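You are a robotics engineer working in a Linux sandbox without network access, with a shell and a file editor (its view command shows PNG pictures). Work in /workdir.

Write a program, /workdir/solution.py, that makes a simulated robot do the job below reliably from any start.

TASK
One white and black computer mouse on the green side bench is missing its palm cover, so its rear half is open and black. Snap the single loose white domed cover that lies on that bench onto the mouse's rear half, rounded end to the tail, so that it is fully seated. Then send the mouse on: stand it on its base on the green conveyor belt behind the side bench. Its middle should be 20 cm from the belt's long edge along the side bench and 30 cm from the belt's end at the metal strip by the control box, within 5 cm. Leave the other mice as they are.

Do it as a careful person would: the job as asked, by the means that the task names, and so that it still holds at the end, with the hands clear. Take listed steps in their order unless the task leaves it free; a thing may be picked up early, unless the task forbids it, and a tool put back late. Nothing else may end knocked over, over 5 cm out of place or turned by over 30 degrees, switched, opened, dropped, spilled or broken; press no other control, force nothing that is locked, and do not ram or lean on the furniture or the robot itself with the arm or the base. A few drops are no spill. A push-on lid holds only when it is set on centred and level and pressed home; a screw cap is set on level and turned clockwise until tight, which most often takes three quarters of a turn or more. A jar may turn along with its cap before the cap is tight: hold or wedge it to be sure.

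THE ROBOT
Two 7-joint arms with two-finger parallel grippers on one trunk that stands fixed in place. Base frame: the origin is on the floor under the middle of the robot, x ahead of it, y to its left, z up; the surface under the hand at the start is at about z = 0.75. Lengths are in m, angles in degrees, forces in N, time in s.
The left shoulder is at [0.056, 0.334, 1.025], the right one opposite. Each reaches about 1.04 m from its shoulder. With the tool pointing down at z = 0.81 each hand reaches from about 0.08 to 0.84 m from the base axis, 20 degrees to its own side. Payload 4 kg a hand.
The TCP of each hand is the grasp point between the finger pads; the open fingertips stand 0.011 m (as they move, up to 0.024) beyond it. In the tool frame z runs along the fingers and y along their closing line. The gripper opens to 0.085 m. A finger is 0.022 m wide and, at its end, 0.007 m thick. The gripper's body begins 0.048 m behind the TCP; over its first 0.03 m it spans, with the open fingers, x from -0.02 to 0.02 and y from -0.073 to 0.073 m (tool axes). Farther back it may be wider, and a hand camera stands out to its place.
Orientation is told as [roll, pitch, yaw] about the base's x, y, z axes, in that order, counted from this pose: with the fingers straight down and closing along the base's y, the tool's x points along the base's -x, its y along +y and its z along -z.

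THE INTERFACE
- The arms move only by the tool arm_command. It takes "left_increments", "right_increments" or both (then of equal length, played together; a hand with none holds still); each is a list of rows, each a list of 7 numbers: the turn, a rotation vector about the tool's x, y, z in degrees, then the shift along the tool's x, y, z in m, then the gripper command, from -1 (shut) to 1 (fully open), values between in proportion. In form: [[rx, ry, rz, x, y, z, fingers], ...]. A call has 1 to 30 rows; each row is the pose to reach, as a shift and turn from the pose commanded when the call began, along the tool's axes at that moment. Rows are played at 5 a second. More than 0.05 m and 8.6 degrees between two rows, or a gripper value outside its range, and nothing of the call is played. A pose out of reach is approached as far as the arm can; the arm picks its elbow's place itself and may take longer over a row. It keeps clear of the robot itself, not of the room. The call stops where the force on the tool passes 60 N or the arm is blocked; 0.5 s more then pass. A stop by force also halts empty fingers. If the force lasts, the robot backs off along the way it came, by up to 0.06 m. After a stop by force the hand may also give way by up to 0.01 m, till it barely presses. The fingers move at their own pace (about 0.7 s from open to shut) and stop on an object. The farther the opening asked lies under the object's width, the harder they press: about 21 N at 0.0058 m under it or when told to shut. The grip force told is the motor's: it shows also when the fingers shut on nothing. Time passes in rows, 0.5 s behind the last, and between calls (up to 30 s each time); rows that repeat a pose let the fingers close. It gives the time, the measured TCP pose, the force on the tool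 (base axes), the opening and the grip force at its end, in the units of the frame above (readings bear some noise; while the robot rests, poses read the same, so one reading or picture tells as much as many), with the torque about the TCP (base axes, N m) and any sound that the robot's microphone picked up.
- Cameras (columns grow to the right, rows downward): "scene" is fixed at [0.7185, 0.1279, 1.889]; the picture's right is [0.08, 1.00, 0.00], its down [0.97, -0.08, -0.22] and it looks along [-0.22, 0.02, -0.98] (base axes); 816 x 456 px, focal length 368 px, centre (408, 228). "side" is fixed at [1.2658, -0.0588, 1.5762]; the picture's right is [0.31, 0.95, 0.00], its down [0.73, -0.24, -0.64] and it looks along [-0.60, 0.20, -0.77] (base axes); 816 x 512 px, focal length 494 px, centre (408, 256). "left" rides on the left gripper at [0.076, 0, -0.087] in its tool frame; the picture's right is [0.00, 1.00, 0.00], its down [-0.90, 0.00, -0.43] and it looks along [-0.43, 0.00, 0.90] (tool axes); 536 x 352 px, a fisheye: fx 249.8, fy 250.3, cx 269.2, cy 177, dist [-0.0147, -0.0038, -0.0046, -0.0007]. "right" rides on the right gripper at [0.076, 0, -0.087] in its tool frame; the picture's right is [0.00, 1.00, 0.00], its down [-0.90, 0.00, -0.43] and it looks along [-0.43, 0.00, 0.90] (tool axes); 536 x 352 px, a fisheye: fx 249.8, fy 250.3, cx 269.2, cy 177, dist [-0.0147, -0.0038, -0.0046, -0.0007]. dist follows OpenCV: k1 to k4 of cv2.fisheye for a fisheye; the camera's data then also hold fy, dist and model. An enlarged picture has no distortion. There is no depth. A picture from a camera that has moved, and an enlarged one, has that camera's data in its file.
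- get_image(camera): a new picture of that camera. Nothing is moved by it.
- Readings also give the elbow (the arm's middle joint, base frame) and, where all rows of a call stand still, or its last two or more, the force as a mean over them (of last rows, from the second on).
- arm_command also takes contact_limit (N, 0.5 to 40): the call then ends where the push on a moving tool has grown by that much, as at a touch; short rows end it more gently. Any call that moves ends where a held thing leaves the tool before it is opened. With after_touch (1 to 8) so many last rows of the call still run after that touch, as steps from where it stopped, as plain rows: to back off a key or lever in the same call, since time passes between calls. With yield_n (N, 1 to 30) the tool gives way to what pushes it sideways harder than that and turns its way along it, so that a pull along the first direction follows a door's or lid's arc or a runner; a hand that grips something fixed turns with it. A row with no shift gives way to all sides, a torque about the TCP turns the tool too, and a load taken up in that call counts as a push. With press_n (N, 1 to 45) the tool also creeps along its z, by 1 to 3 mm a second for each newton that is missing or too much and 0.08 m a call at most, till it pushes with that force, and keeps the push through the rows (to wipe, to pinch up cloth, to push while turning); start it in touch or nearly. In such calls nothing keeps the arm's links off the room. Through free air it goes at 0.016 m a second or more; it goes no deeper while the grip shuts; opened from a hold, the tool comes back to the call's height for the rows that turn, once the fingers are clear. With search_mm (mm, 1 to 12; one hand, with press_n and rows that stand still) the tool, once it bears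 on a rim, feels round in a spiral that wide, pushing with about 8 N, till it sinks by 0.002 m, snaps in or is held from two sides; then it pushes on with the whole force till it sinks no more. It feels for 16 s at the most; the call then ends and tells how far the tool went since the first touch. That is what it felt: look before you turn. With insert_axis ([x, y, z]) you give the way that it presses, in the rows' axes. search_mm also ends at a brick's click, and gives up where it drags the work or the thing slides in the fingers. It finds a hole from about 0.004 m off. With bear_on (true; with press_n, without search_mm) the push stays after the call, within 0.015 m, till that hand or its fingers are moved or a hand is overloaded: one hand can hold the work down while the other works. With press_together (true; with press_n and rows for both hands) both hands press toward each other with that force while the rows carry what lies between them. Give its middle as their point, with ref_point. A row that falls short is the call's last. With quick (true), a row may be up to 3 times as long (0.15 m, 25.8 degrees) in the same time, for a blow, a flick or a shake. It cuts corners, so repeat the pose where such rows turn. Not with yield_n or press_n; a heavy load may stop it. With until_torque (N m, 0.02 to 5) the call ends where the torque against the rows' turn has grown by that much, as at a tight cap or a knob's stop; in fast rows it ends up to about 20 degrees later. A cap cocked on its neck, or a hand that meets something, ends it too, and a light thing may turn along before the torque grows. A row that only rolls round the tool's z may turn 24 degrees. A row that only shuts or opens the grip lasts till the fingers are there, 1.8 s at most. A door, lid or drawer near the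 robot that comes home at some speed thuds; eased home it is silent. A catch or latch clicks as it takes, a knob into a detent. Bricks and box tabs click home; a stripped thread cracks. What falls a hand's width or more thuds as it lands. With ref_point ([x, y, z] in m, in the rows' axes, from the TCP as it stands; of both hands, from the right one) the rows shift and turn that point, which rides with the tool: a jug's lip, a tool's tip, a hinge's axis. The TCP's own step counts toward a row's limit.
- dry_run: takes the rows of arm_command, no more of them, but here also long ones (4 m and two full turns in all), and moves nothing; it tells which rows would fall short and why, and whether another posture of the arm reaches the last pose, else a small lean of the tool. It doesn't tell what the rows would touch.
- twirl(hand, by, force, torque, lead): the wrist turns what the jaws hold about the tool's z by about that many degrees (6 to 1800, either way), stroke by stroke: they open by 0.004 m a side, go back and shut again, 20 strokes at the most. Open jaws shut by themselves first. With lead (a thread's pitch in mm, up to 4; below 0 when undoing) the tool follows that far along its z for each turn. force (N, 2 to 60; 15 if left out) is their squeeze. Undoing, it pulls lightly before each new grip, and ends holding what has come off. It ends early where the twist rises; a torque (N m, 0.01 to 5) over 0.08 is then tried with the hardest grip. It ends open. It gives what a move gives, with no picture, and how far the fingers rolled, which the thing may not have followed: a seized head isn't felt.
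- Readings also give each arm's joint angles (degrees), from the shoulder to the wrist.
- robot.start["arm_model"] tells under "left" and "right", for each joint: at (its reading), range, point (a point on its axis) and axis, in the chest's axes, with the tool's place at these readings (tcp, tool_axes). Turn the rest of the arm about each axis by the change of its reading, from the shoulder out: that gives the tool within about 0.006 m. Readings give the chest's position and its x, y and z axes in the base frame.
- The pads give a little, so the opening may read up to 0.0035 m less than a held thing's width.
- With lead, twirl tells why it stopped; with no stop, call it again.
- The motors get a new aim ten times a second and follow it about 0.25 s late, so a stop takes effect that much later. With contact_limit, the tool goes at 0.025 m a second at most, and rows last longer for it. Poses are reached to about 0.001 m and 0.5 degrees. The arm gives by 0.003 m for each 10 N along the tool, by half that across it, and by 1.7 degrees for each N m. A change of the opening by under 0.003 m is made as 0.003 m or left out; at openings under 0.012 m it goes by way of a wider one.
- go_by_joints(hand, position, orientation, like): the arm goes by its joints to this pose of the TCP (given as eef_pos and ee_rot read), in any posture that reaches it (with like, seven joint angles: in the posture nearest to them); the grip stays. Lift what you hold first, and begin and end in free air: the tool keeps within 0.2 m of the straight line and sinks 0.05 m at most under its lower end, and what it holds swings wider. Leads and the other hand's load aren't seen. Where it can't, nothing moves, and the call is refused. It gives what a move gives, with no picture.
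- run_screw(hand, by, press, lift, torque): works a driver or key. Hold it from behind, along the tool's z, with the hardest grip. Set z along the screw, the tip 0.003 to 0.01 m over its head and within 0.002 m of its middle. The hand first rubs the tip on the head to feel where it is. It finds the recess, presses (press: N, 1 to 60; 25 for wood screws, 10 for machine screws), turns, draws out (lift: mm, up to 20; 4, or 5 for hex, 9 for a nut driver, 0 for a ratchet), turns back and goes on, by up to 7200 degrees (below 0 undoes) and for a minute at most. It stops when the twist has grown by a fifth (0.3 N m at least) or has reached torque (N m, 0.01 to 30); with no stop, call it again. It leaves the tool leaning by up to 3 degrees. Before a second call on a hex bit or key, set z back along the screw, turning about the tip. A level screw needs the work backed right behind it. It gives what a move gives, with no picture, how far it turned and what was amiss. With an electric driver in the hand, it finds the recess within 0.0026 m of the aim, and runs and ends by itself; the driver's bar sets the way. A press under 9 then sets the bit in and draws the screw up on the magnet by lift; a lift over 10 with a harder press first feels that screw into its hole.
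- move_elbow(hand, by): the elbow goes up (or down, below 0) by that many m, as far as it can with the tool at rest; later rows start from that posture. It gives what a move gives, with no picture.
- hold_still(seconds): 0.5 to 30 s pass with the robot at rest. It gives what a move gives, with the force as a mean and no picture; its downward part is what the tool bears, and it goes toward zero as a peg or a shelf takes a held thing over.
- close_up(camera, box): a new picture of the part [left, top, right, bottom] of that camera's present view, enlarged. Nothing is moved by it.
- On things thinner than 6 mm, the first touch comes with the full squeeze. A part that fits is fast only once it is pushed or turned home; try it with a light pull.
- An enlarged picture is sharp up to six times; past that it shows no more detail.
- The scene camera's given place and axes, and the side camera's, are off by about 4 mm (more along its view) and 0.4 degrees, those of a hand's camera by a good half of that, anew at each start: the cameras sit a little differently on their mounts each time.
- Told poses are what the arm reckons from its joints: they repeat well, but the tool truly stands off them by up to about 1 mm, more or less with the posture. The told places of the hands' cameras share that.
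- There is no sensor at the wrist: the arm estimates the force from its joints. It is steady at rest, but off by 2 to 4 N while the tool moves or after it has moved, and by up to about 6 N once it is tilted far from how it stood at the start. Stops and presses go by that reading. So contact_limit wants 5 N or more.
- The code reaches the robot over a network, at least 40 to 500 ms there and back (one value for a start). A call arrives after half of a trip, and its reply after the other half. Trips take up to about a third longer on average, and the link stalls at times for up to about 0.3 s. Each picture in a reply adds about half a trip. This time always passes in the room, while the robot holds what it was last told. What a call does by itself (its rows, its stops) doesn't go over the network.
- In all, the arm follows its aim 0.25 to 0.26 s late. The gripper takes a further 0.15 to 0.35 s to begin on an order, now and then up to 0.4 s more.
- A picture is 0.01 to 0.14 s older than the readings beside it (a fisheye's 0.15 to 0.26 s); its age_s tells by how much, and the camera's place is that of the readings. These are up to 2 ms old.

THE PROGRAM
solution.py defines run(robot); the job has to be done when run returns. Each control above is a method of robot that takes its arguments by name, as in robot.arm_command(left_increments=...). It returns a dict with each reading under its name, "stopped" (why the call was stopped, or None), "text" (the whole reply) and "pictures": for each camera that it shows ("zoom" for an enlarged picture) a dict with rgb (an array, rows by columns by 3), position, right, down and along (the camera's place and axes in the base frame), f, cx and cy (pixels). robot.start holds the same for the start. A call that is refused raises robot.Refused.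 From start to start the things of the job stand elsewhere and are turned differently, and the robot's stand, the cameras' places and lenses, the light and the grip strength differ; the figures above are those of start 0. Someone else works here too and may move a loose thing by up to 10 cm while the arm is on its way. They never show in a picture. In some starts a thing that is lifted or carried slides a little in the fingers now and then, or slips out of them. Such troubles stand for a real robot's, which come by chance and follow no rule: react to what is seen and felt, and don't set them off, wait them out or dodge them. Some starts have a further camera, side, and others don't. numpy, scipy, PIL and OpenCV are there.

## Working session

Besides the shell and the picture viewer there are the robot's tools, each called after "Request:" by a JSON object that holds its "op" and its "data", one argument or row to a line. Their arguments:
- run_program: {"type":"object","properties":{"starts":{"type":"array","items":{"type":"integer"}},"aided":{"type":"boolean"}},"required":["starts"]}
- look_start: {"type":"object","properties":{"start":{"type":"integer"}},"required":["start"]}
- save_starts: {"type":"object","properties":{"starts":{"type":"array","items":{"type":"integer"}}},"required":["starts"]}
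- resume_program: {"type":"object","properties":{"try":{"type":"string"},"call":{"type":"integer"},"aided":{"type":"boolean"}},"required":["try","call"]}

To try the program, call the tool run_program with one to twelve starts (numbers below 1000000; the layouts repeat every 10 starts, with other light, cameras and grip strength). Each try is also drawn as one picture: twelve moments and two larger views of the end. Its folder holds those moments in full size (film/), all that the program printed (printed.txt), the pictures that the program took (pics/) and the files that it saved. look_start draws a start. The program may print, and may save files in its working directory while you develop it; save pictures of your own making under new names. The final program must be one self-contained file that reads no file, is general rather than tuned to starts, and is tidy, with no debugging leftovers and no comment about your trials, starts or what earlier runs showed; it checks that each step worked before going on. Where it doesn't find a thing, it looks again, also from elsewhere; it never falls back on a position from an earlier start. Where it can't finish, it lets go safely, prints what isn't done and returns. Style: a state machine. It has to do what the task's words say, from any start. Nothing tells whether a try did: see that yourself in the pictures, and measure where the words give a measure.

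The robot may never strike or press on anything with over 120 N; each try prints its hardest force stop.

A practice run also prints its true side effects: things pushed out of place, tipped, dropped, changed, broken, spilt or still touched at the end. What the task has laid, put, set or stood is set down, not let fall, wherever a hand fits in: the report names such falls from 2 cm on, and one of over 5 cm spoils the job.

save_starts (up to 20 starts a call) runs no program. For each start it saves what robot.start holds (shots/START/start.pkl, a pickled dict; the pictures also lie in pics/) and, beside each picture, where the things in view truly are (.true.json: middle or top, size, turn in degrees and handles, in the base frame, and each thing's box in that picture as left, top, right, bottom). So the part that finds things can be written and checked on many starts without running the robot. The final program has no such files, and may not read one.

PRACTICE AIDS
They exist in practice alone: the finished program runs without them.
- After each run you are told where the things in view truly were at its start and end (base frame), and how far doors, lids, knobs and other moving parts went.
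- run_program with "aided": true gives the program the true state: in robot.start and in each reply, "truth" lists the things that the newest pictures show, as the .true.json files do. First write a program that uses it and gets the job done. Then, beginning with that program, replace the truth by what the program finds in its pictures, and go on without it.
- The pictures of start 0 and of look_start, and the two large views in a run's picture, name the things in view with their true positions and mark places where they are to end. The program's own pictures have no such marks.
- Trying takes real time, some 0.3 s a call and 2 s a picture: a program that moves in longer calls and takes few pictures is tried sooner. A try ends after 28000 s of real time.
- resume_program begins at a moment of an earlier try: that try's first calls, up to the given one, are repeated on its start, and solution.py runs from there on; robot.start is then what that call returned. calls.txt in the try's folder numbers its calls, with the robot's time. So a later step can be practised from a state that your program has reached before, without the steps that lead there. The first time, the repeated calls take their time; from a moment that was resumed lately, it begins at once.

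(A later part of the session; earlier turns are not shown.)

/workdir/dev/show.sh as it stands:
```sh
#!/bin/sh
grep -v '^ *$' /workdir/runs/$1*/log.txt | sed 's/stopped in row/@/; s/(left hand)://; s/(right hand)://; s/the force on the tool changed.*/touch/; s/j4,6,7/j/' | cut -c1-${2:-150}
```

Request:
{"op": "resume_program", "data": {
  "try": "018_start24",
  "call": 20
}}

```text
start 24: the program ran to its end; ended at 189 s after 92 calls; force stops 0; side effects: none; picture: runs/027_start24/film.png
truly, at the start (base frame, m): finished mouse middle [0.506, 0.143, 0.769], turned -125.0 degrees; conveyor belt top [0.83, 0.25, 0.753], turned -90.0 degrees; white palm cover middle [0.44, -0.03, 0.762], turned -90.0 degrees; bag of light guides middle [0.455, 0.5, 0.798], turned -90.0 degrees; right mouse button middle [0.495, 0.173, 0.777], turned to -0.0 degrees (shut 0.0, open 1.0); left mouse button middle [0.658, -0.024, 0.78], turned to -0.0 degrees (shut 0.0, open 1.0); yellow speed button middle [0.499, 0.148, 0.784], slid to -0.0 (shut 0.0, open 0.001); scroll wheel middle [0.478, 0.162, 0.774], turned to -0.0 degrees (shut 0.0, open 360.0); yellow thumb button middle [0.479, 0.124, 0.772], slid to -0.0 (shut 0.0, open 0.001); scroll wheel middle [0.655, -0.004, 0.777], turned to -0.0 degrees (shut 0.0, open 360.0); yellow speed button middle [0.679, -0.011, 0.787], slid to -0.0 (shut 0.0, open 0.001); left mouse button middle [0.474, 0.143, 0.777], turned to -0.0 degrees (shut 0.0, open 1.0); right mouse button middle [0.668, 0.011, 0.78], turned to -0.0 degrees (shut 0.0, open 1.0); frosted light guide middle [0.615, -0.215, 0.757], turned -81.0 degrees; finished mouse middle [0.688, -0.013, 0.772], turned -105.0 degrees; frosted light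 guide middle [0.63, -0.238, 0.759], turned 0.0 degrees
truly, at the end (base frame, m): finished mouse middle [0.789, 0.155, 0.772], turned -104.0 degrees; conveyor belt top [0.83, 0.25, 0.753], turned -90.0 degrees; bag of light guides middle [0.455, 0.5, 0.798], turned -90.0 degrees; left mouse button middle [0.653, 0.545, 0.78], turned to -0.0 degrees (shut 0.0, open 1.0); scroll wheel middle [0.649, 0.564, 0.777], turned to -0.0 degrees (shut 0.0, open 360.0); yellow speed button middle [0.673, 0.56, 0.787], slid to -0.0 (shut 0.0, open 0.001); right mouse button middle [0.66, 0.581, 0.78], turned to -0.0 degrees (shut 0.0, open 1.0); frosted light guide middle [0.693, 0.556, 0.781], turned -101.0 degrees; loose-covered mouse middle [0.682, 0.558, 0.772], turned -101.0 degrees; left mouse button middle [0.654, 0.639, 0.78], turned to -0.0 degrees (shut 0.0, open 1.0); white palm cover middle [0.72, 0.551, 0.777], turned -101.0 degrees; scroll wheel middle [0.65, 0.659, 0.777], turned to -0.0 degrees (shut 0.0, open 360.0); yellow speed button middle [0.674, 0.653, 0.787], slid to -0.0 (shut 0.0, open 0.001); frosted light guide middle [0.655, -0.264, 0.77], turned -180.0 degrees; frosted light guide middle [0.656, -0.268, 0.761], turned -111.0 degrees; frosted light guide middle [0.67, -0.275, 0.762], turned -8.0 degrees
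truly, parts that move: right mouse button turns from 0 (shut) to 1 (open) degrees: -0 at the start, -0 to -0 on the way, -0 at the end; left mouse button turns from 0 (shut) to 1 (open) degrees: -0 at the start, -0 to -0 on the way, -0 at the end; yellow speed button slides from 0 (shut) to 1 (open) mm: -0 at the start, -0 to -0 on the way, -0 at the end; scroll wheel turns from 0 (shut) to 360 (open) degrees: -0 at the start, -0 to -0 on the way, -0 at the end; yellow thumb button slides from 0 (shut) to 1 (open) mm: -0 at the start, -0 to -0 on the way, -0 at the end; scroll wheel turns from 0 (shut) to 360 (open) degrees: -0 at the start, -0 to -0 on the way, -0 at the end; left mouse button turns from 0 (shut) to 1 (open) degrees: -0 at the start, -0 to -0 on the way, -0 at the end; right mouse button turns from 0 (shut) to 1 (open) degrees: -0 at the start, -0 to -0 on the way, -0 at the end
Done: the cover is seated and the mouse stands on the belt.
locate_belt survey pickC turnC_over survey pickC alignC setC inspect pressC inspect pickM placeM checkM
```

```bash
cd /workdir; dev/show.sh 027 140 | sed -n '/ST turn/,/ST align/p' | cut -c1-135; grep -h white runs/027*/log.txt | tr -d '\n'; python3 dev/an.py 027; tail -5 runs/004_start0/calls.txt
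```

```text
ST turn_cover_over
  mv r t59 5 [493.0 15.2 821.7|-5.3 -0.0 8.8] F [-1.2  1.2  0.2] g65.5/38 j 29 50 -23 77 25 62 131 roll 120   
  mv r t62 13 [458.7 -54.2 822.6|0.1 0.1 -70.2] F [0.  0.2 1.2] g65.5/39 j 31 39 -6 96 5 45 71 roll 45   
  mv r t65 11 [458.6 -54.4 775.3|0.1 0.1 -70.3] F [-0.4  0.3  1.6] g65.5/39 j 31 44 -6 98 6 39 70 roll 44 c  
  mv r t67 18 [458.7 -54.3 775.3|0.1 0.1 -70.3] F [0.1 0.4 1.3] g65.5/38 j 31 44 -6 98 6 38 70 roll 44 c @ 5  touch
  mv r t68 2 [458.7 -54.3 775.3|0.1 0.1 -70.3] F [0.2 0.5 0.8] g85.0/0 j 31 44 -6 98 6 38 70 roll 44   
  mv r t71 8 [458.7 -54.5 775.4|0.0 -45.0 -69.9] F [-2.2  2.3  2.2] g85.0/0 j 64 62 16 77 24 71 43 roll 45 c  
  mv r t72 2 [458.6 -54.6 775.2|0.0 -45.0 -69.9] F [-2.2  2.3  2.3] g65.1/38 j 64 62 16 77 24 71 43 roll 45   
  mv r t74 4 [458.5 -54.4 809.9|0.0 -45.0 -69.9] F [-1.7  1.5  1.8] g65.1/39 j 64 58 16 77 24 74 44 roll 45   
  mv r t78 18 [458.5 -55.0 810.4|0.8 70.3 -69.6] F [ 3.2  0.1 -2.9] g65.1/38 j -27 78 -48 93 -23 51 129 roll 44   
  mv r t79 5 [458.9 -54.5 794.6|0.8 70.2 -69.6] F [ 2.4  1.7 -2.6] g65.1/38 j -27 79 -47 92 -22 50 130 roll 44 c  
  mv r t84 17 [458.6 -54.9 782.1|0.7 70.6 -69.6] F [ 2.8  2.5 -0.9] g65.1/39 j -27 81 -47 91 -21 50 130 roll 45 c @ 17  touch
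  mv r t85 2 [458.5 -54.8 782.1|0.7 70.6 -69.6] F [ 2.6  2.4 -1.8] g85.0/0 j -27 81 -47 91 -21 50 130 roll 45   
  mv r t87 6 [473.4 -95.2 797.2|0.7 70.5 -69.6] F [ 1.9  1.8 -2. ] g85.0/0 j -30 79 -46 88 -20 57 129 roll 50   
  mv r t90 12 [458.6 -53.3 875.1|0.3 0.1 -70.2] F [0.  0.3 0.7] g85.0/0 j 27 34 -12 93 8 53 68 roll 44   
ST survey
  mv r t91 2 [458.5 -53.6 879.6|0.3 0.1 -70.2] F [-0.8 -0.4 -0.1] g85.0/0 j 27 34 -12 93 8 54 68 roll 44   
  mv r t94 12 [480.2 -455.6 1025.1|-0.1 0.3 -56.0] F [1.1 0.5 0.9] g85.0/0 j -24 20 -9 87 3 74 138 roll 110   
  pick_out [514.1 145.5 750.0|0.0 0.0 -34.4] -
  pick_out - [470.1 -88.6 731.0|-0.0 -8.6 110.8]
ST pick_cover
  mv r t101 25 [465.7 -123.1 899.2|0.2 0.1 138.1] F [ 0.1 -0.8  0.6] g85.0/0 j 39 29 17 98 -10 55 -60 roll -100   
  mv r t103 5 [461.7 -67.0 880.2|-0.1 0.3 110.9] F [-0.4  0.5  0.6] g85.0/0 j 48 34 24 95 -16 55 -89 roll -133   
  white 145
  ms cover 0.91 [475.6 -88.4 731.8|-0.1 -8.6 112.1] d [-1.6 -4.3  1.1]
  mv r t104 5 [467.0 -67.9 807.4|-0.2 -0.1 112.2] F [-1.2  0.8  0.8] g85.0/0 j 46 41 20 98 -19 44 -84 roll -131   
  white 180
  ms cover 0.79 [475.4 -87.9 730.7|0.0 -9.0 112.1] d [ 0.2 -0.1 -0.1]
  mv r t106 2 [467.0 -67.6 808.1|0.3 -0.4 112.2] F [-0.7  1.6 -0.2] g85.0/0 j 45 41 20 98 -19 45 -84 roll -131   
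  mv r t109 12 [467.7 -66.8 767.7|-0.1 -0.5 111.9] F [-0.9  0.7 -0.1] g85.0/0 j 44 45 18 99 -21 40 -82 roll -132 c  
  mv r t111 2 [467.3 -66.9 767.8|0.0 -0.5 111.9] F [-1.   0.1  0.2] g65.5/38 j 44 45 18 99 -21 40 -82 roll -132   
ST align_cover
  white 187  white 184  white 145  white 180  white 172  white 166  white 169  white 170  white 173  white 168  white 172  white 158  white 187  white 229  white 167  white 228  white 166  white 178  white 15024 38N gap65.1 c0.75 n0.78 0.2,0.6,1.0 -0.5,0.6,1.4 -0.0,0.0,-0.1
39 35.4 s arm_command
40 35.5 s get_image
41 35.6 s close_up
42 35.7 s get_image
43 35.8 s close_up
```

```bash
cd /workdir && ls dev && cat dev/mk.sh && wc -l dev/p[0-9]_*.py && cat dev/p0_*.py dev/p1_*.py
```

```text
an.py
base.py
ed.py
fitshape.py
lib.py
mk.sh
mont.py
p0_head.py
p1_vision.py
p2_models.py
p3_find.py
p4_arm.py
p5_job.py
shape.pkl
shape.py
show.sh
t_find.py
v1.py
v2.py
v3_clean.py
x1.py
x2.py
x3.py
x4.py
x5.py
x_common.py
x_debug.py
x_resume.py
x_seed.py
#!/bin/sh
cd /workdir/dev; cat p[0-9]_*.py "$@" > ../solution.py; python3 -m py_compile ../solution.py
   25 dev/p0_head.py
  192 dev/p1_vision.py
   43 dev/p2_models.py
  125 dev/p3_find.py
  162 dev/p4_arm.py
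  415 dev/p5_job.py
  962 total
"""Snap the loose palm cover onto the open mouse, then stand the mouse on the conveyor belt."""
from collections import Counter
from contextlib import suppress

import cv2
import numpy as np
from numpy.linalg import inv, norm
from scipy.ndimage import map_coordinates, maximum_filter
from scipy.spatial.distance import cdist
from scipy.spatial.transform import Rotation

BENCH_Z = 0.75
BELT_Z = 0.753
GOAL = np.array([0.20, 0.30, 0.0])      # from the belt's corner: across the belt, along it

MIN_EDGE = 3.0                          # grey levels a pixel that make an edge
MIN_FIT, GOOD_FIT = 0.6, 0.75           # share of an outline that must lie on edges
# How far a guessed pose may be off: mm along, then degrees about, the thing's own x, y and z.
ON_BENCH = (10, 10, 3, 0.3, 0.3, 15)
ON_DOME = (10, 10, 3, 6, 6, 15)
IN_HAND = (5, 2, 5, 4, 8, 2)
ON_MOUSE = (4, 4, 4, 4, 6, 4)
ASKEW = (8, 8, 4, 8, 8, 12)


# ------------------------------------------------------------------ geometry

def pose(position=(0, 0, 0), yaw=0.0, pitch=0.0, roll=0.0):
    """A 4 x 4 pose from a position (m) and angles (degrees) about the fixed axes."""
    T = np.eye(4)
    T[:3, :3] = Rotation.from_euler("xyz", [roll, pitch, yaw], degrees=True).as_matrix()
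    T[:3, 3] = position
    return T


def apply(T, points):
    return np.asarray(points) @ T[:3, :3].T + T[:3, 3]


def raised(T, height):
    return pose((0, 0, height)) @ T


def unit(v):
    return v / (norm(v, axis=-1, keepdims=True) + 1e-12)


def heading(T):
    """Direction of a pose's x axis on the bench, in degrees."""
    return np.degrees(np.arctan2(-T[0, 1], T[1, 1]))


def turn_of(T):
    return Rotation.from_matrix(T[:3, :3]).as_rotvec(degrees=True)


def wrap(angle):
    return (angle + 180.0) % 360.0 - 180.0


def difference(A, B, point):
    """Shift (m) of a point of B, and turn (degrees) of B, against A and in A's axes."""
    D = inv(A) @ B
    return apply(D, point) - point, turn_of(D)


class Picture:
    """A camera picture with its projection."""

    def __init__(self, data, position=None):
        self.rgb = data["rgb"]
        self.eye = np.asarray(data["position"] if position is None else position, float)
        self.axes = np.array([data["right"], data["down"], data["along"]], float)
        self.focal = np.array([data["f"], data.get("fy", data["f"])])
        self.centre = np.array([data["cx"], data["cy"]])
        self.dist = data["dist"] if data.get("model") == "fisheye" else None
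        self.size = np.array(self.rgb.shape[1::-1])
        self.white = cv2.GaussianBlur(self.rgb.min(axis=2).astype(np.float32), (0, 0), 1.0)

    def project(self, points):
        q = (np.asarray(points) - self.eye) @ self.axes.T
        if self.dist is None:
            return self.centre + self.focal * q[..., :2] / np.maximum(q[..., 2:], 1e-6)
        radius = norm(q[..., :2], axis=-1, keepdims=True) + 1e-12
        angle = np.arctan2(radius, q[..., 2:])
        bent = angle * (1 + sum(k * angle ** (2 * i + 2) for i, k in enumerate(self.dist)))
        return self.centre + self.focal * q[..., :2] * bent / radius

    def pixel_size(self, point):
        """Metres to a pixel at that point."""
        return norm(point - self.eye) / self.focal[0]

    def sample(self, image, pixels):
        """Values of a one-channel image at these pixels; NaN outside it."""
        return map_coordinates(image, [pixels[..., 1], pixels[..., 0]], order=1, cval=np.nan)


# -------------------------------------------------------------------- shapes
# The mouse's frame: origin under its middle, x to the tail, z up. The cover is
# described in the same frame, as it sits when it is home.

class Shape:
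    """A white domed shell with dark marks on it, as it is outlined in a picture."""

    def __init__(self, stations, marks, open_tail, blind=None):
        """stations: rows of x, half width, rim height, top height (mm), squareness."""
        stations = np.array(stations, float)
        along = np.linspace(0, len(stations) - 1, 3 * len(stations) - 2)
        x, half, rim, top, power = (np.interp(along, np.arange(len(stations)), c)[:, None] for c in stations.T)
        angle = np.linspace(0, np.pi, 31)
        radius = (np.abs(np.cos(angle)) ** power + np.abs(np.sin(angle)) ** power) ** (-1 / power)
        grid = np.stack([x + 0 * angle, half * radius * np.cos(angle),
                         rim + (top - rim) * radius * np.sin(angle)], axis=-1) / 1000
        index = np.arange(grid.size // 3).reshape(grid.shape[:2])
        du, dv = (np.gradient(grid, axis=a).reshape(-1, 3) for a in (0, 1))
        self.points = grid.reshape(-1, 3)
        self.normals = unit(np.cross(dv, du))
        self.middle = (self.points.min(axis=0) + self.points.max(axis=0)) / 2
        self.links = (np.r_[index[:-1].ravel(), index[:, :-1].ravel()], np.r_[index[1:].ravel(), index[:, 1:].ravel()])
        borders = [(index[0], dv, -du), (index[:, 0], du, -dv), (index[:, -1], du, dv)]
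        if open_tail:
            borders.append((index[-1], dv, du))
        # Each edge point: its place, its tangent, the way to its dark side, the surface's normal.
        edges = [np.stack([self.points[i], tangent[i], out[i], self.normals[i]], axis=1) for i, tangent, out in borders]
        self.border_count = sum(map(len, edges))
        marks = np.array(marks) / 1000
        for a, b in zip(marks, marks[1:]):
            count = max(3, int(norm(b - a) / 0.004))
            places = a + np.outer(np.arange(1, count + 1) / (count + 1), b - a)
            edges.append([[p, b - a, marks.mean(axis=0) - p, [0, 0, 1]] for p in places])
        self.edges = np.concatenate(edges)
        self.blind = blind

    def outline(self, eye):
        """The edge points seen from eye, with the direction to the dark side of each."""
        facing = np.sum(self.normals * unit(eye - self.points), axis=1)
        a, b = (i[facing[self.links[0]] * facing[self.links[1]] < 0] for i in self.links)
        share = (facing[a] / (facing[a] - facing[b]))[:, None]
        place, tangent, out, normal = self.edges.transpose(1, 0, 2)
        view = unit(eye - place)
        across = unit(np.cross(tangent, view))
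        across *= np.sign(np.sum(across * out, axis=1))[:, None]
        seen = np.sum(normal * view, axis=1) > 0.05
        if eye[2] < 0:                  # from the hollow side, the other borders show and no marks
            seen = ~seen & (np.arange(len(seen)) < self.border_count)
        points = np.r_[self.points[a] * (1 - share) + self.points[b] * share, place[seen]]
        outward = np.r_[self.normals[a] * (1 - share) + self.normals[b] * share, across[seen]]
        keep = ~self.blind(points) if self.blind else slice(None)
        return points[keep], outward[keep]


def image_outline(shape, picture, T):
    """Model points, their pixels, the image normals there, and weights that even out their density."""
    points, outward = shape.outline(apply(inv(T), picture.eye))
    pixels = picture.project(apply(T, points))
    normals = unit(picture.project(apply(T, points + 1e-4 * outward)) - pixels)
    weights = 1 / np.sum(cdist(points, points) < 0.0025, axis=1)
    return points, pixels, normals, weights


def nearest_edges(picture, pixels, normals, reach):
    """Distance (px) along each normal to the best light-to-dark edge; NaN where there is none."""
    steps = np.arange(-reach, reach + 0.01, 0.5)
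    profile = picture.sample(picture.white, pixels[:, None] + normals[:, None] * steps[None, :, None])
    slope = np.nan_to_num(-2 * np.gradient(profile, axis=1), nan=-1)
    best = np.clip(np.argmax(slope * np.exp(-0.5 * (steps / reach) ** 2), axis=1), 1, len(steps) - 2)
    before, peak, after = (slope[np.arange(len(pixels)), best + i] for i in (-1, 0, 1))
    fine = np.clip(0.5 * (before - after) / np.minimum(before - 2 * peak + after, -1e-6), -1, 1)
    return np.where((peak > MIN_EDGE) & (peak >= before) & (peak >= after), steps[best] + 0.5 * fine, np.nan)


def fit(shape, picture, guess, spread, reach=0.005):
    """Lay the shape's outline on the picture's edges.

    spread tells how far the guess may be off: mm along and degrees about the base's axes, turned to
    the shape's heading. Returns the pose and the share of the outline that found an edge.
    """
    frame = pose(apply(guess, shape.middle), yaw=heading(guess))
    pixel = picture.pixel_size(frame[:3, 3])
    spread = np.asarray(spread, float)

    def moved(change):
        return frame @ pose(change[:3] / 1000, *change[:2:-1]) @ inv(frame) @ guess

    change = np.zeros(6)
    for window in np.geomspace(max(reach / pixel, 3.0), 3.0, 8):
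        points, pixels, normals, weights = image_outline(shape, picture, moved(change))
        offset = nearest_edges(picture, pixels, normals, window)
        found = ~np.isnan(offset)
        if found.sum() < 12:
            return guess, 0.0
        slopes = np.stack([np.sum((picture.project(apply(moved(change + 0.01 * e), points)) - pixels) * normals, axis=1)
                           for e in np.eye(6)], axis=1)[found] / 0.01
        scale, step = window / 4, np.zeros(6)
        for _ in range(4):
            trust = weights[found] / (scale ** 2 + (offset[found] - slopes @ step) ** 2)
            step = np.linalg.solve(slopes.T * trust @ slopes + np.diag(spread ** -2),
                                   slopes.T * trust @ offset[found] - change * spread ** -2)
        change += step
    points, pixels, normals, weights = image_outline(shape, picture, moved(change))
    offset = nearest_edges(picture, pixels, normals, max(3.0, 0.0008 / pixel))
    near = np.nan_to_num(np.abs(offset), nan=np.inf) < max(1.0, 0.0004 / pixel)
    return moved(change), float(weights[near].sum() / weights.sum())


def best_fit(shape, picture, guesses, spread):
    """Fit from the guesses and, while the outline lies badly, from places round them."""
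    fits = []
    for shift in [(0, 0, 0), (1, 0, 0), (-1, 0, 0), (0, 1, 0), (0, -1, 0), (0, 0, 1), (0, 0, -1)]:
        for guess in guesses:
            rough, _ = fit(shape, picture, guess @ pose(np.multiply(shift, spread[:3]) / 1000), spread)
            fits.append(fit(shape, picture, rough, spread, reach=0.002))
        best = max(fits, key=lambda f: f[1])
        if best[1] > GOOD_FIT:
            break
    return best
```

```bash
cd /workdir && cat dev/p2_*.py dev/p3_*.py
```

```text
COVER = Shape(
    [(14.1, 32.7, 16.7, 40.3, 2.5), (20.7, 32.9, 15.8, 40.3, 2.5), (27.7, 32.8, 14.7, 39.5, 2.5),
     (34.7, 32.0, 13.7, 37.7, 2.5), (41.7, 29.8, 12.5, 34.7, 2.5), (47.7, 26.8, 11.6, 31.2, 2.5),
     (52.7, 22.9, 10.9, 27.4, 2.5), (56.7, 18.8, 10.3, 23.4, 2.5), (59.8, 14.6, 9.9, 19.7, 2.5),
     (61.8, 10.5, 9.6, 16.5, 2.5), (62.9, 6.8, 9.4, 14.3, 2.5), (63.6, 1.0, 9.3, 10.5, 2.5)],
    marks=[(36.3, 3.5, 37.6), (31.1, 0, 39.3), (36.3, -3.5, 37.6)],            # the logo's arrow
    open_tail=False)
NOSE = Shape(
    [(-64.0, 10.7, 14.6, 20.5, 3.3), (-61.7, 18.7, 16.1, 21.1, 3.2), (-57.4, 25.1, 17.7, 22.5, 3.1),
     (-51.1, 28.8, 19.1, 24.7, 3.0), (-40.7, 30.3, 21.2, 28.0, 2.9), (-28.4, 30.9, 23.5, 31.4, 2.85),
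     (-14.1, 31.1, 26.1, 35.4, 2.8), (2.75, 31.4, 28.3, 39.0, 2.75)],
    marks=[(0, 5.0, 37.5), (-28, 5.4, 31.0), (-53.9, 4.5, 23.2),                # the wheel's slot
           (-53.9, -4.5, 23.2), (-28, -5.4, 31.0), (0, -5.0, 37.5)],
    open_tail=True,
    blind=lambda p: (p[:, 1] < -0.026) & (p[:, 0] > -0.052) & (p[:, 0] < 0.001))  # the thumb buttons

# The cover with its middle over the origin: lying on its rim, and on its dome.
LYING = pose((0, 0, 0.0114), pitch=-8.6) @ pose((-0.0387, 0, -0.0249))
UPTURNED = pose((0.0254, 0, 0.0487), pitch=156)


def is_upturned(T):
    return T[2, 2] < 0


def at_rest(shape, T):
    """The pose of the mouse or the cover resting on the bench, with the place and the heading of T."""
    rest = np.eye(4) if shape is NOSE else UPTURNED if is_upturned(T) else LYING
    return pose((*(T @ inv(rest))[:2, 3], BENCH_Z), heading(T)) @ rest


def lies_flat(cover):
    shift, turn = difference(at_rest(COVER, cover), cover, COVER.middle)
    return is_upturned(cover) or norm(shift) < 0.012 and norm(turn) < 4


def askew_on(mouse):
    """Poses in which a cover that has missed its catches may lie on the mouse."""
    about = pose(COVER.middle)
    return [mouse @ about @ pose((x, y, -0.2 * x), yaw) @ inv(about)
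            for x in (0, 0.012, 0.024, 0.036) for y in (0, -0.01, 0.01) for yaw in (0, -18, 18)]


# ------------------------------------------------------------------- finding

def plan_view(picture, frame, xs, ys):
    """The picture as seen from above: colours over a grid in the frame's xy plane, NaN out of view."""
    grid = np.stack(np.meshgrid(xs, ys, [0.0], indexing="ij"), axis=-1)[:, :, 0]
    pixels = picture.project(apply(frame, grid))
    blur = 0.4 * (xs[1] - xs[0]) / picture.pixel_size(apply(frame, grid.mean(axis=(0, 1))))
    rgb = cv2.GaussianBlur(picture.rgb.astype(np.float32), (0, 0), blur)
    return np.stack([picture.sample(rgb[..., c], pixels) for c in range(3)], axis=-1)


def find_belt(picture):
    """The belt's corner at the metal strip and the side bench, x across the belt and y along it; or None.

    The strip is a long light bar with the belt beside it; the belt is a yellower green than the bench.
    """
    cell = 0.004
    xs, ys = np.arange(0.3, 1.3, cell), np.arange(-0.65, 0.75, cell)
    best, corner = 0.0, None

    def ahead(image, rows, columns):
        return np.roll(image, (-rows, -columns), axis=(0, 1))

    def mean_ahead(image, rows, columns):
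        return cv2.blur(np.nan_to_num(image), (columns, rows), anchor=(0, 0), borderType=cv2.BORDER_CONSTANT)

    for yaw in np.arange(-20, 21, 2):
        frame = pose((0, 0, BELT_Z), yaw)
        red, green, blue = plan_view(picture, frame, xs, ys).transpose(2, 0, 1) + 1
        is_green = green > 1.15 * red
        blueness = (blue - red) / np.maximum(green - red, 5)
        strip = np.clip((ahead(red, 0, -3) - ahead(red, 0, 3)) / 60, 0, 1) * ahead(is_green, 0, 3)
        seam = np.clip((ahead(blueness, -3, 0) - ahead(blueness, 3, 0)) / 0.15, -1, 1)
        seam *= ahead(is_green, -3, 0) & ahead(is_green, 3, 0)
        bar = mean_ahead(strip, 90, 1) - 0.5 * ahead(mean_ahead(strip, 20, 1), -22, 0)
        score = cv2.GaussianBlur(np.clip(bar, 0, 1) * np.clip(mean_ahead(seam, 1, 105), 0, 1), (0, 0), 2)
        i, j = np.unravel_index(np.argmax(score), score.shape)
        if score[i, j] > best:
            best, corner = score[i, j], frame @ pose((xs[i], ys[j], 0))
    return corner if best > 0.25 else None


def white_spots(picture, low, high):
    """Middles of the white patches of about a cover's size within a rectangle of the bench."""
    cell, rim = 0.003, 0.06
    xs, ys = (np.arange(a - rim, b + rim, cell) for a, b in zip(low, high))
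    white = plan_view(picture, pose((0, 0, BENCH_Z + 0.022)), xs, ys).min(axis=2)
    white = np.nan_to_num(white, nan=30.0)
    spots = cv2.GaussianBlur(white, (0, 0), 0.016 / cell) - cv2.GaussianBlur(white, (0, 0), 0.036 / cell)
    peaks = np.argwhere((spots == maximum_filter(spots, 11)) & (spots > 10))
    places = [np.array([xs[i], ys[j]]) for i, j in sorted(peaks, key=lambda p: -spots[tuple(p)])]
    return [p for p in places if np.all(p > low) and np.all(p < high)][:12]


def match(shape, picture, spot, rest):
    """The best fit of a shape lying in the attitude rest at a white spot, whatever its heading."""
    centred = pose((*-apply(rest, shape.middle)[:2], BENCH_Z)) @ rest
    shifts = np.array([(x, y, 0) for x in np.arange(-3, 4) for y in np.arange(-3, 4)]) * 0.003
    middle = np.r_[spot, BENCH_Z + 0.022]
    image_shifts = picture.project(middle + shifts) - picture.project(middle)
    side = max(0.0025 / picture.pixel_size(middle), 1.5)
    guesses = []
    for yaw in range(0, 360, 12):
        guess = pose((*spot, 0), yaw) @ centred
        _, pixels, normals, weights = image_outline(shape, picture, guess)
        inner, outer = (picture.sample(picture.white, pixels + way * side * normals + image_shifts[:, None])
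                        for way in (-1, 1))
        contrast = np.nan_to_num(np.clip(2 * (inner - outer) / (inner + 20), -1, 1)) @ weights / weights.sum()
        guesses.append((contrast.max(), pose(shifts[contrast.argmax()]) @ guess))
    guesses.sort(key=lambda g: -g[0])
    if guesses[0][0] < 0.4:
        return None, 0.0
    return max((fit(shape, picture, guess, ON_BENCH) for _, guess in guesses[:3]), key=lambda f: f[1])


def colours(picture, T, points_mm):
    """Colours at points of a thing, one row each."""
    pixels = picture.project(apply(T, np.array(points_mm) / 1000))
    return np.stack([picture.sample(picture.rgb[..., c].astype(np.float32), pixels) for c in range(3)], axis=1)


def is_white(picture, shape, T):
    return np.nanmedian(picture.sample(picture.white, picture.project(apply(T, shape.points)))) > 80


def is_open(picture, mouse):
    """Is the mouse's rear half dark against its buttons?"""
    rear = colours(picture, mouse, [(x, y, 33 - 0.3 * (x - 22)) for x in (24, 32, 40) for y in (-16, -5, 5, 16)])
    front = colours(picture, mouse, [(x, y, 34 + 0.25 * x) for x in (-35, -22, -8) for y in (-18, 18)])
    return np.median(rear.min(axis=1)) < 0.5 * np.median(front.min(axis=1))


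def has_yellow_keys(picture, mouse):
    red, green, blue = colours(picture, mouse, [(x, 0, 38.5 + 0.2 * x) for x in (-6, -10, -14)]).T
    return np.max((np.minimum(red, green) - blue) / (green + 20)) > 0.15


def lies_alone(picture, cover):
    """Is the cover white all over, with the green of the bench round it?"""
    _, pixels, normals, weights = image_outline(COVER, picture, cover)
    middle = picture.project(apply(cover, COVER.middle))
    inside = picture.sample(picture.white, middle + 0.7 * (pixels - middle))
    around = pixels + unit(pixels - middle) * 0.012 / picture.pixel_size(cover[:3, 3])
    red, green = (picture.sample(picture.rgb[..., c].astype(np.float32), around) for c in (0, 1))
    return (np.percentile(inside, 10) > 0.6 * np.median(inside)
            and np.average(green > 1.15 * red, weights=weights) > 0.6)


def find_things(picture, low, high):
    """The mice and the loose covers within a rectangle of the bench, each kind with its best fit first."""
    mice, covers = [], []
    for spot in white_spots(picture, low, high):
        mouse, score = match(NOSE, picture, spot, np.eye(4))
        if score > MIN_FIT and has_yellow_keys(picture, mouse):
            mice.append((score, at_rest(NOSE, mouse)))
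            continue
        cover, score = match(COVER, picture, spot, LYING)
        upturned, other_score = match(COVER, picture, spot, UPTURNED)
        if other_score - 0.08 > score:
            cover, score = upturned, other_score - 0.08
        if score > MIN_FIT and lies_alone(picture, cover):
            covers.append((score, at_rest(COVER, cover)))
    mice, covers = ([T for _, T in sorted(found, key=lambda f: -f[0])] for found in (mice, covers))
    return mice, [c for c in covers if all(norm(difference(m, c, COVER.middle)[0][:2]) > 0.03 for m in mice)]
```

```bash
cd /workdir && cat dev/p4_*.py
```

```text
# ----------------------------------------------------------------------- arm

DOWN = pose(pitch=180)                  # the tool with its fingers straight down
CAMERA_MOUNT = np.array([0.0757, 0.0, -0.087])
WRIST = np.array([0.0, 0.0, -0.31])     # in the tool's frame
REACH = 0.70                            # from the shoulder to the wrist, with the elbow still bent
PARK_JOINTS = [-55, 25, -55, 92, 20, 73, 115]
MAX_ROLL = 165                          # of the last joint
CLEAR_Z = BENCH_Z + 0.13                # a TCP this high passes over all that lies on the bench
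OPEN, SHUT = 1.0, -1.0


def lean(tool):
    """How far the fingers are from pointing straight down, in degrees."""
    return np.degrees(np.arccos(np.clip(-tool[2, 2], -1, 1)))


def box_round(view, points, margin):
    """The part of a picture that shows these points."""
    pixels = view.project(points)
    pad = margin / view.pixel_size(np.mean(points, axis=0))
    low = np.clip(pixels.min(axis=0) - pad, 0, view.size - 40)
    high = np.clip(pixels.max(axis=0) + pad, low + 40, view.size)
    return [int(v) for v in (*low, *high)]


class Arm:
    """One arm, moved by poses of its tool in the base frame."""

    def __init__(self, robot, hand):
        self.robot, self.hand = robot, hand
        self.side = 1 if hand == "left" else -1
        self.reply = start = robot.start
        self.shoulder = start["chest position"] + np.dot(start["arm_model"][hand]["point"][1], start["chest axes"])
        self.camera_axes = Picture(start["pictures"][hand]).axes @ self.tool[:3, :3]
        self.camera_mount = CAMERA_MOUNT.copy()
        self.grip = OPEN
        self.heard_snap = False

    def reading(self, name):
        return self.reply[f"{self.hand}_{name}"]

    @property
    def tool(self):
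        return pose(self.reading("eef_pos"), *self.reading("ee_rot")[::-1]) @ DOWN

    def bearing(self, point):
        """Direction from the shoulder to a point, in degrees."""
        x, y = point[:2] - self.shoulder[:2]
        return np.degrees(np.arctan2(y, x))

    def roll(self, T):
        """About how far the last joint stands from its middle with the tool at this pose."""
        return wrap(heading(T) - self.bearing(T[:3, 3]) - 150 * self.side)

    def can_turn_to(self, T):
        return abs(self.roll(T)) < MAX_ROLL

    def reaches(self, T):
        return norm(apply(T, WRIST) - self.shoulder) < REACH

    def play(self, rows, **options):
        rows = [[*map(float, row), self.grip] for row in rows]
        self.reply = self.robot.arm_command(**{f"{self.hand}_increments": rows}, **options)
        self.heard_snap |= any(line.startswith("heard") and "snap" in line for line in self.reply["text"].splitlines())
        return self.reply["stopped"]

    def move(self, target, step=0.03, **options):
        """Go straight to a pose, turning the way that the wrist allows. Returns why it was stopped, or None."""
        start = self.tool
        spin = wrap(heading(target) - heading(start))
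        if abs(spin) > 25:
            allowed = (self.roll(target) + self.side * self.reading("joint angles")[6]
                       + self.bearing(target[:3, 3]) - self.bearing(start[:3, 3]))
            spin += 360 * round((allowed - spin) / 360)
        tilt = turn_of(inv(pose(yaw=spin) @ start) @ target)
        shift = target[:3, 3] - start[:3, 3]
        count = int(max(np.hypot(spin, norm(tilt)) / 7, norm(shift) / step)) + 1
        path = []
        for share in np.arange(1, count + 1) / count:
            T = pose(yaw=share * spin) @ start
            T[:3, :3] = T[:3, :3] @ Rotation.from_rotvec(share * tilt, degrees=True).as_matrix()
            T[:3, 3] = start[:3, 3] + share * shift
            path.append(T)
        for first in range(0, count, 24):
            ways = inv(self.tool) @ path[first:first + 24]
            rows = [[*turn_of(way), *way[:3, 3]] for way in ways]
            stopped = self.play(rows + rows[-1:], **options)
            if stopped:
                return stopped
        return None

    def is_at(self, T, tolerance=0.003):
        shift, turn = difference(self.tool, T, np.zeros(3))
        return norm(shift) < tolerance and norm(turn) < 3

    def rise_to(self, height):
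        """Bring the TCP up to a height, unless it is higher."""
        rise = height - self.tool[2, 3]
        return self.move(raised(self.tool, rise), step=0.015) if rise > 0.002 else None

    def travel(self, target):
        """Go to a pose: straight if it is near, else by a way above the things on the bench."""
        if norm(self.tool[:2, 3] - target[:2, 3]) > 0.04 or abs(wrap(heading(target) - heading(self.tool))) > 25:
            self.rise_to(CLEAR_Z)
            self.move(raised(target, max(CLEAR_Z - target[2, 3], 0)), step=0.04)
        if not self.is_at(target, 0.0015):
            self.move(target, step=0.02)

    def park(self):
        """Go to the robot's own side, out of the cameras' way, with the elbow up and out."""
        place = self.shoulder + (0.42, 0.12 * self.side, 0)
        yaw = self.bearing(place) + 40 * self.side
        target = pose(place, yaw) @ DOWN
        joints = self.reading("joint angles")
        if joints[1] < 0 or joints[2] > 0:
            self.rise_to(place[2] - 0.05)
            with suppress(self.robot.Refused):
                self.reply = self.robot.go_by_joints(hand=self.hand, position=place.tolist(),
                                                     orientation=[0, 0, float(yaw)], like=PARK_JOINTS)
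        if not self.is_at(target, 0.01):
            self.travel(target)

    def fingers(self, grip):
        self.grip = grip
        self.play(np.zeros((2, 6)))

    def press_down(self, force):
        self.play(np.zeros((8, 6)), press_n=float(force), insert_axis=[float(v) for v in -self.tool[2, :3]])

    def holds(self):
        """Do the fingers grip something as wide as the mouse or its cover?"""
        return self.grip == SHUT and 0.056 < self.reading("finger_gap") < 0.072

    def view(self):
        data = self.robot.get_image(camera=self.hand)["pictures"][self.hand]
        return Picture(data, apply(self.tool, self.camera_mount))

    def close_up(self, points, margin):
        """An enlarged picture of these points from the hand's camera."""
        view = Picture(self.robot.start["pictures"][self.hand], apply(self.tool, self.camera_mount))
        view.axes = self.camera_axes @ self.tool[:3, :3].T
        reply = self.robot.close_up(camera=self.hand, box=box_round(view, points, margin))
        return Picture(reply["pictures"]["zoom"], view.eye)

    def measure(self, shape, guesses, spread, enough=MIN_FIT):
        """The pose of a thing near one of the guesses; or None."""
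        picture = self.close_up(np.concatenate([apply(guess, shape.points) for guess in guesses]), 0.018)
        found, score = best_fit(shape, picture, guesses, spread)
        return found if score > enough and is_white(picture, shape, found) else None

    def measure_at_rest(self, shape, guess):
        """The same for a thing that rests on the bench, whose known height corrects the camera's place."""
        spread, enough = (ON_DOME, GOOD_FIT) if is_upturned(guess) else (ON_BENCH, MIN_FIT)
        found = self.measure(shape, [at_rest(shape, guess)], spread, enough)
        if found is None:
            return None
        error = found[2, 3] - at_rest(shape, found)[2, 3]
        self.camera_mount -= error * self.tool[2, :3]
        return raised(found, -error)
```

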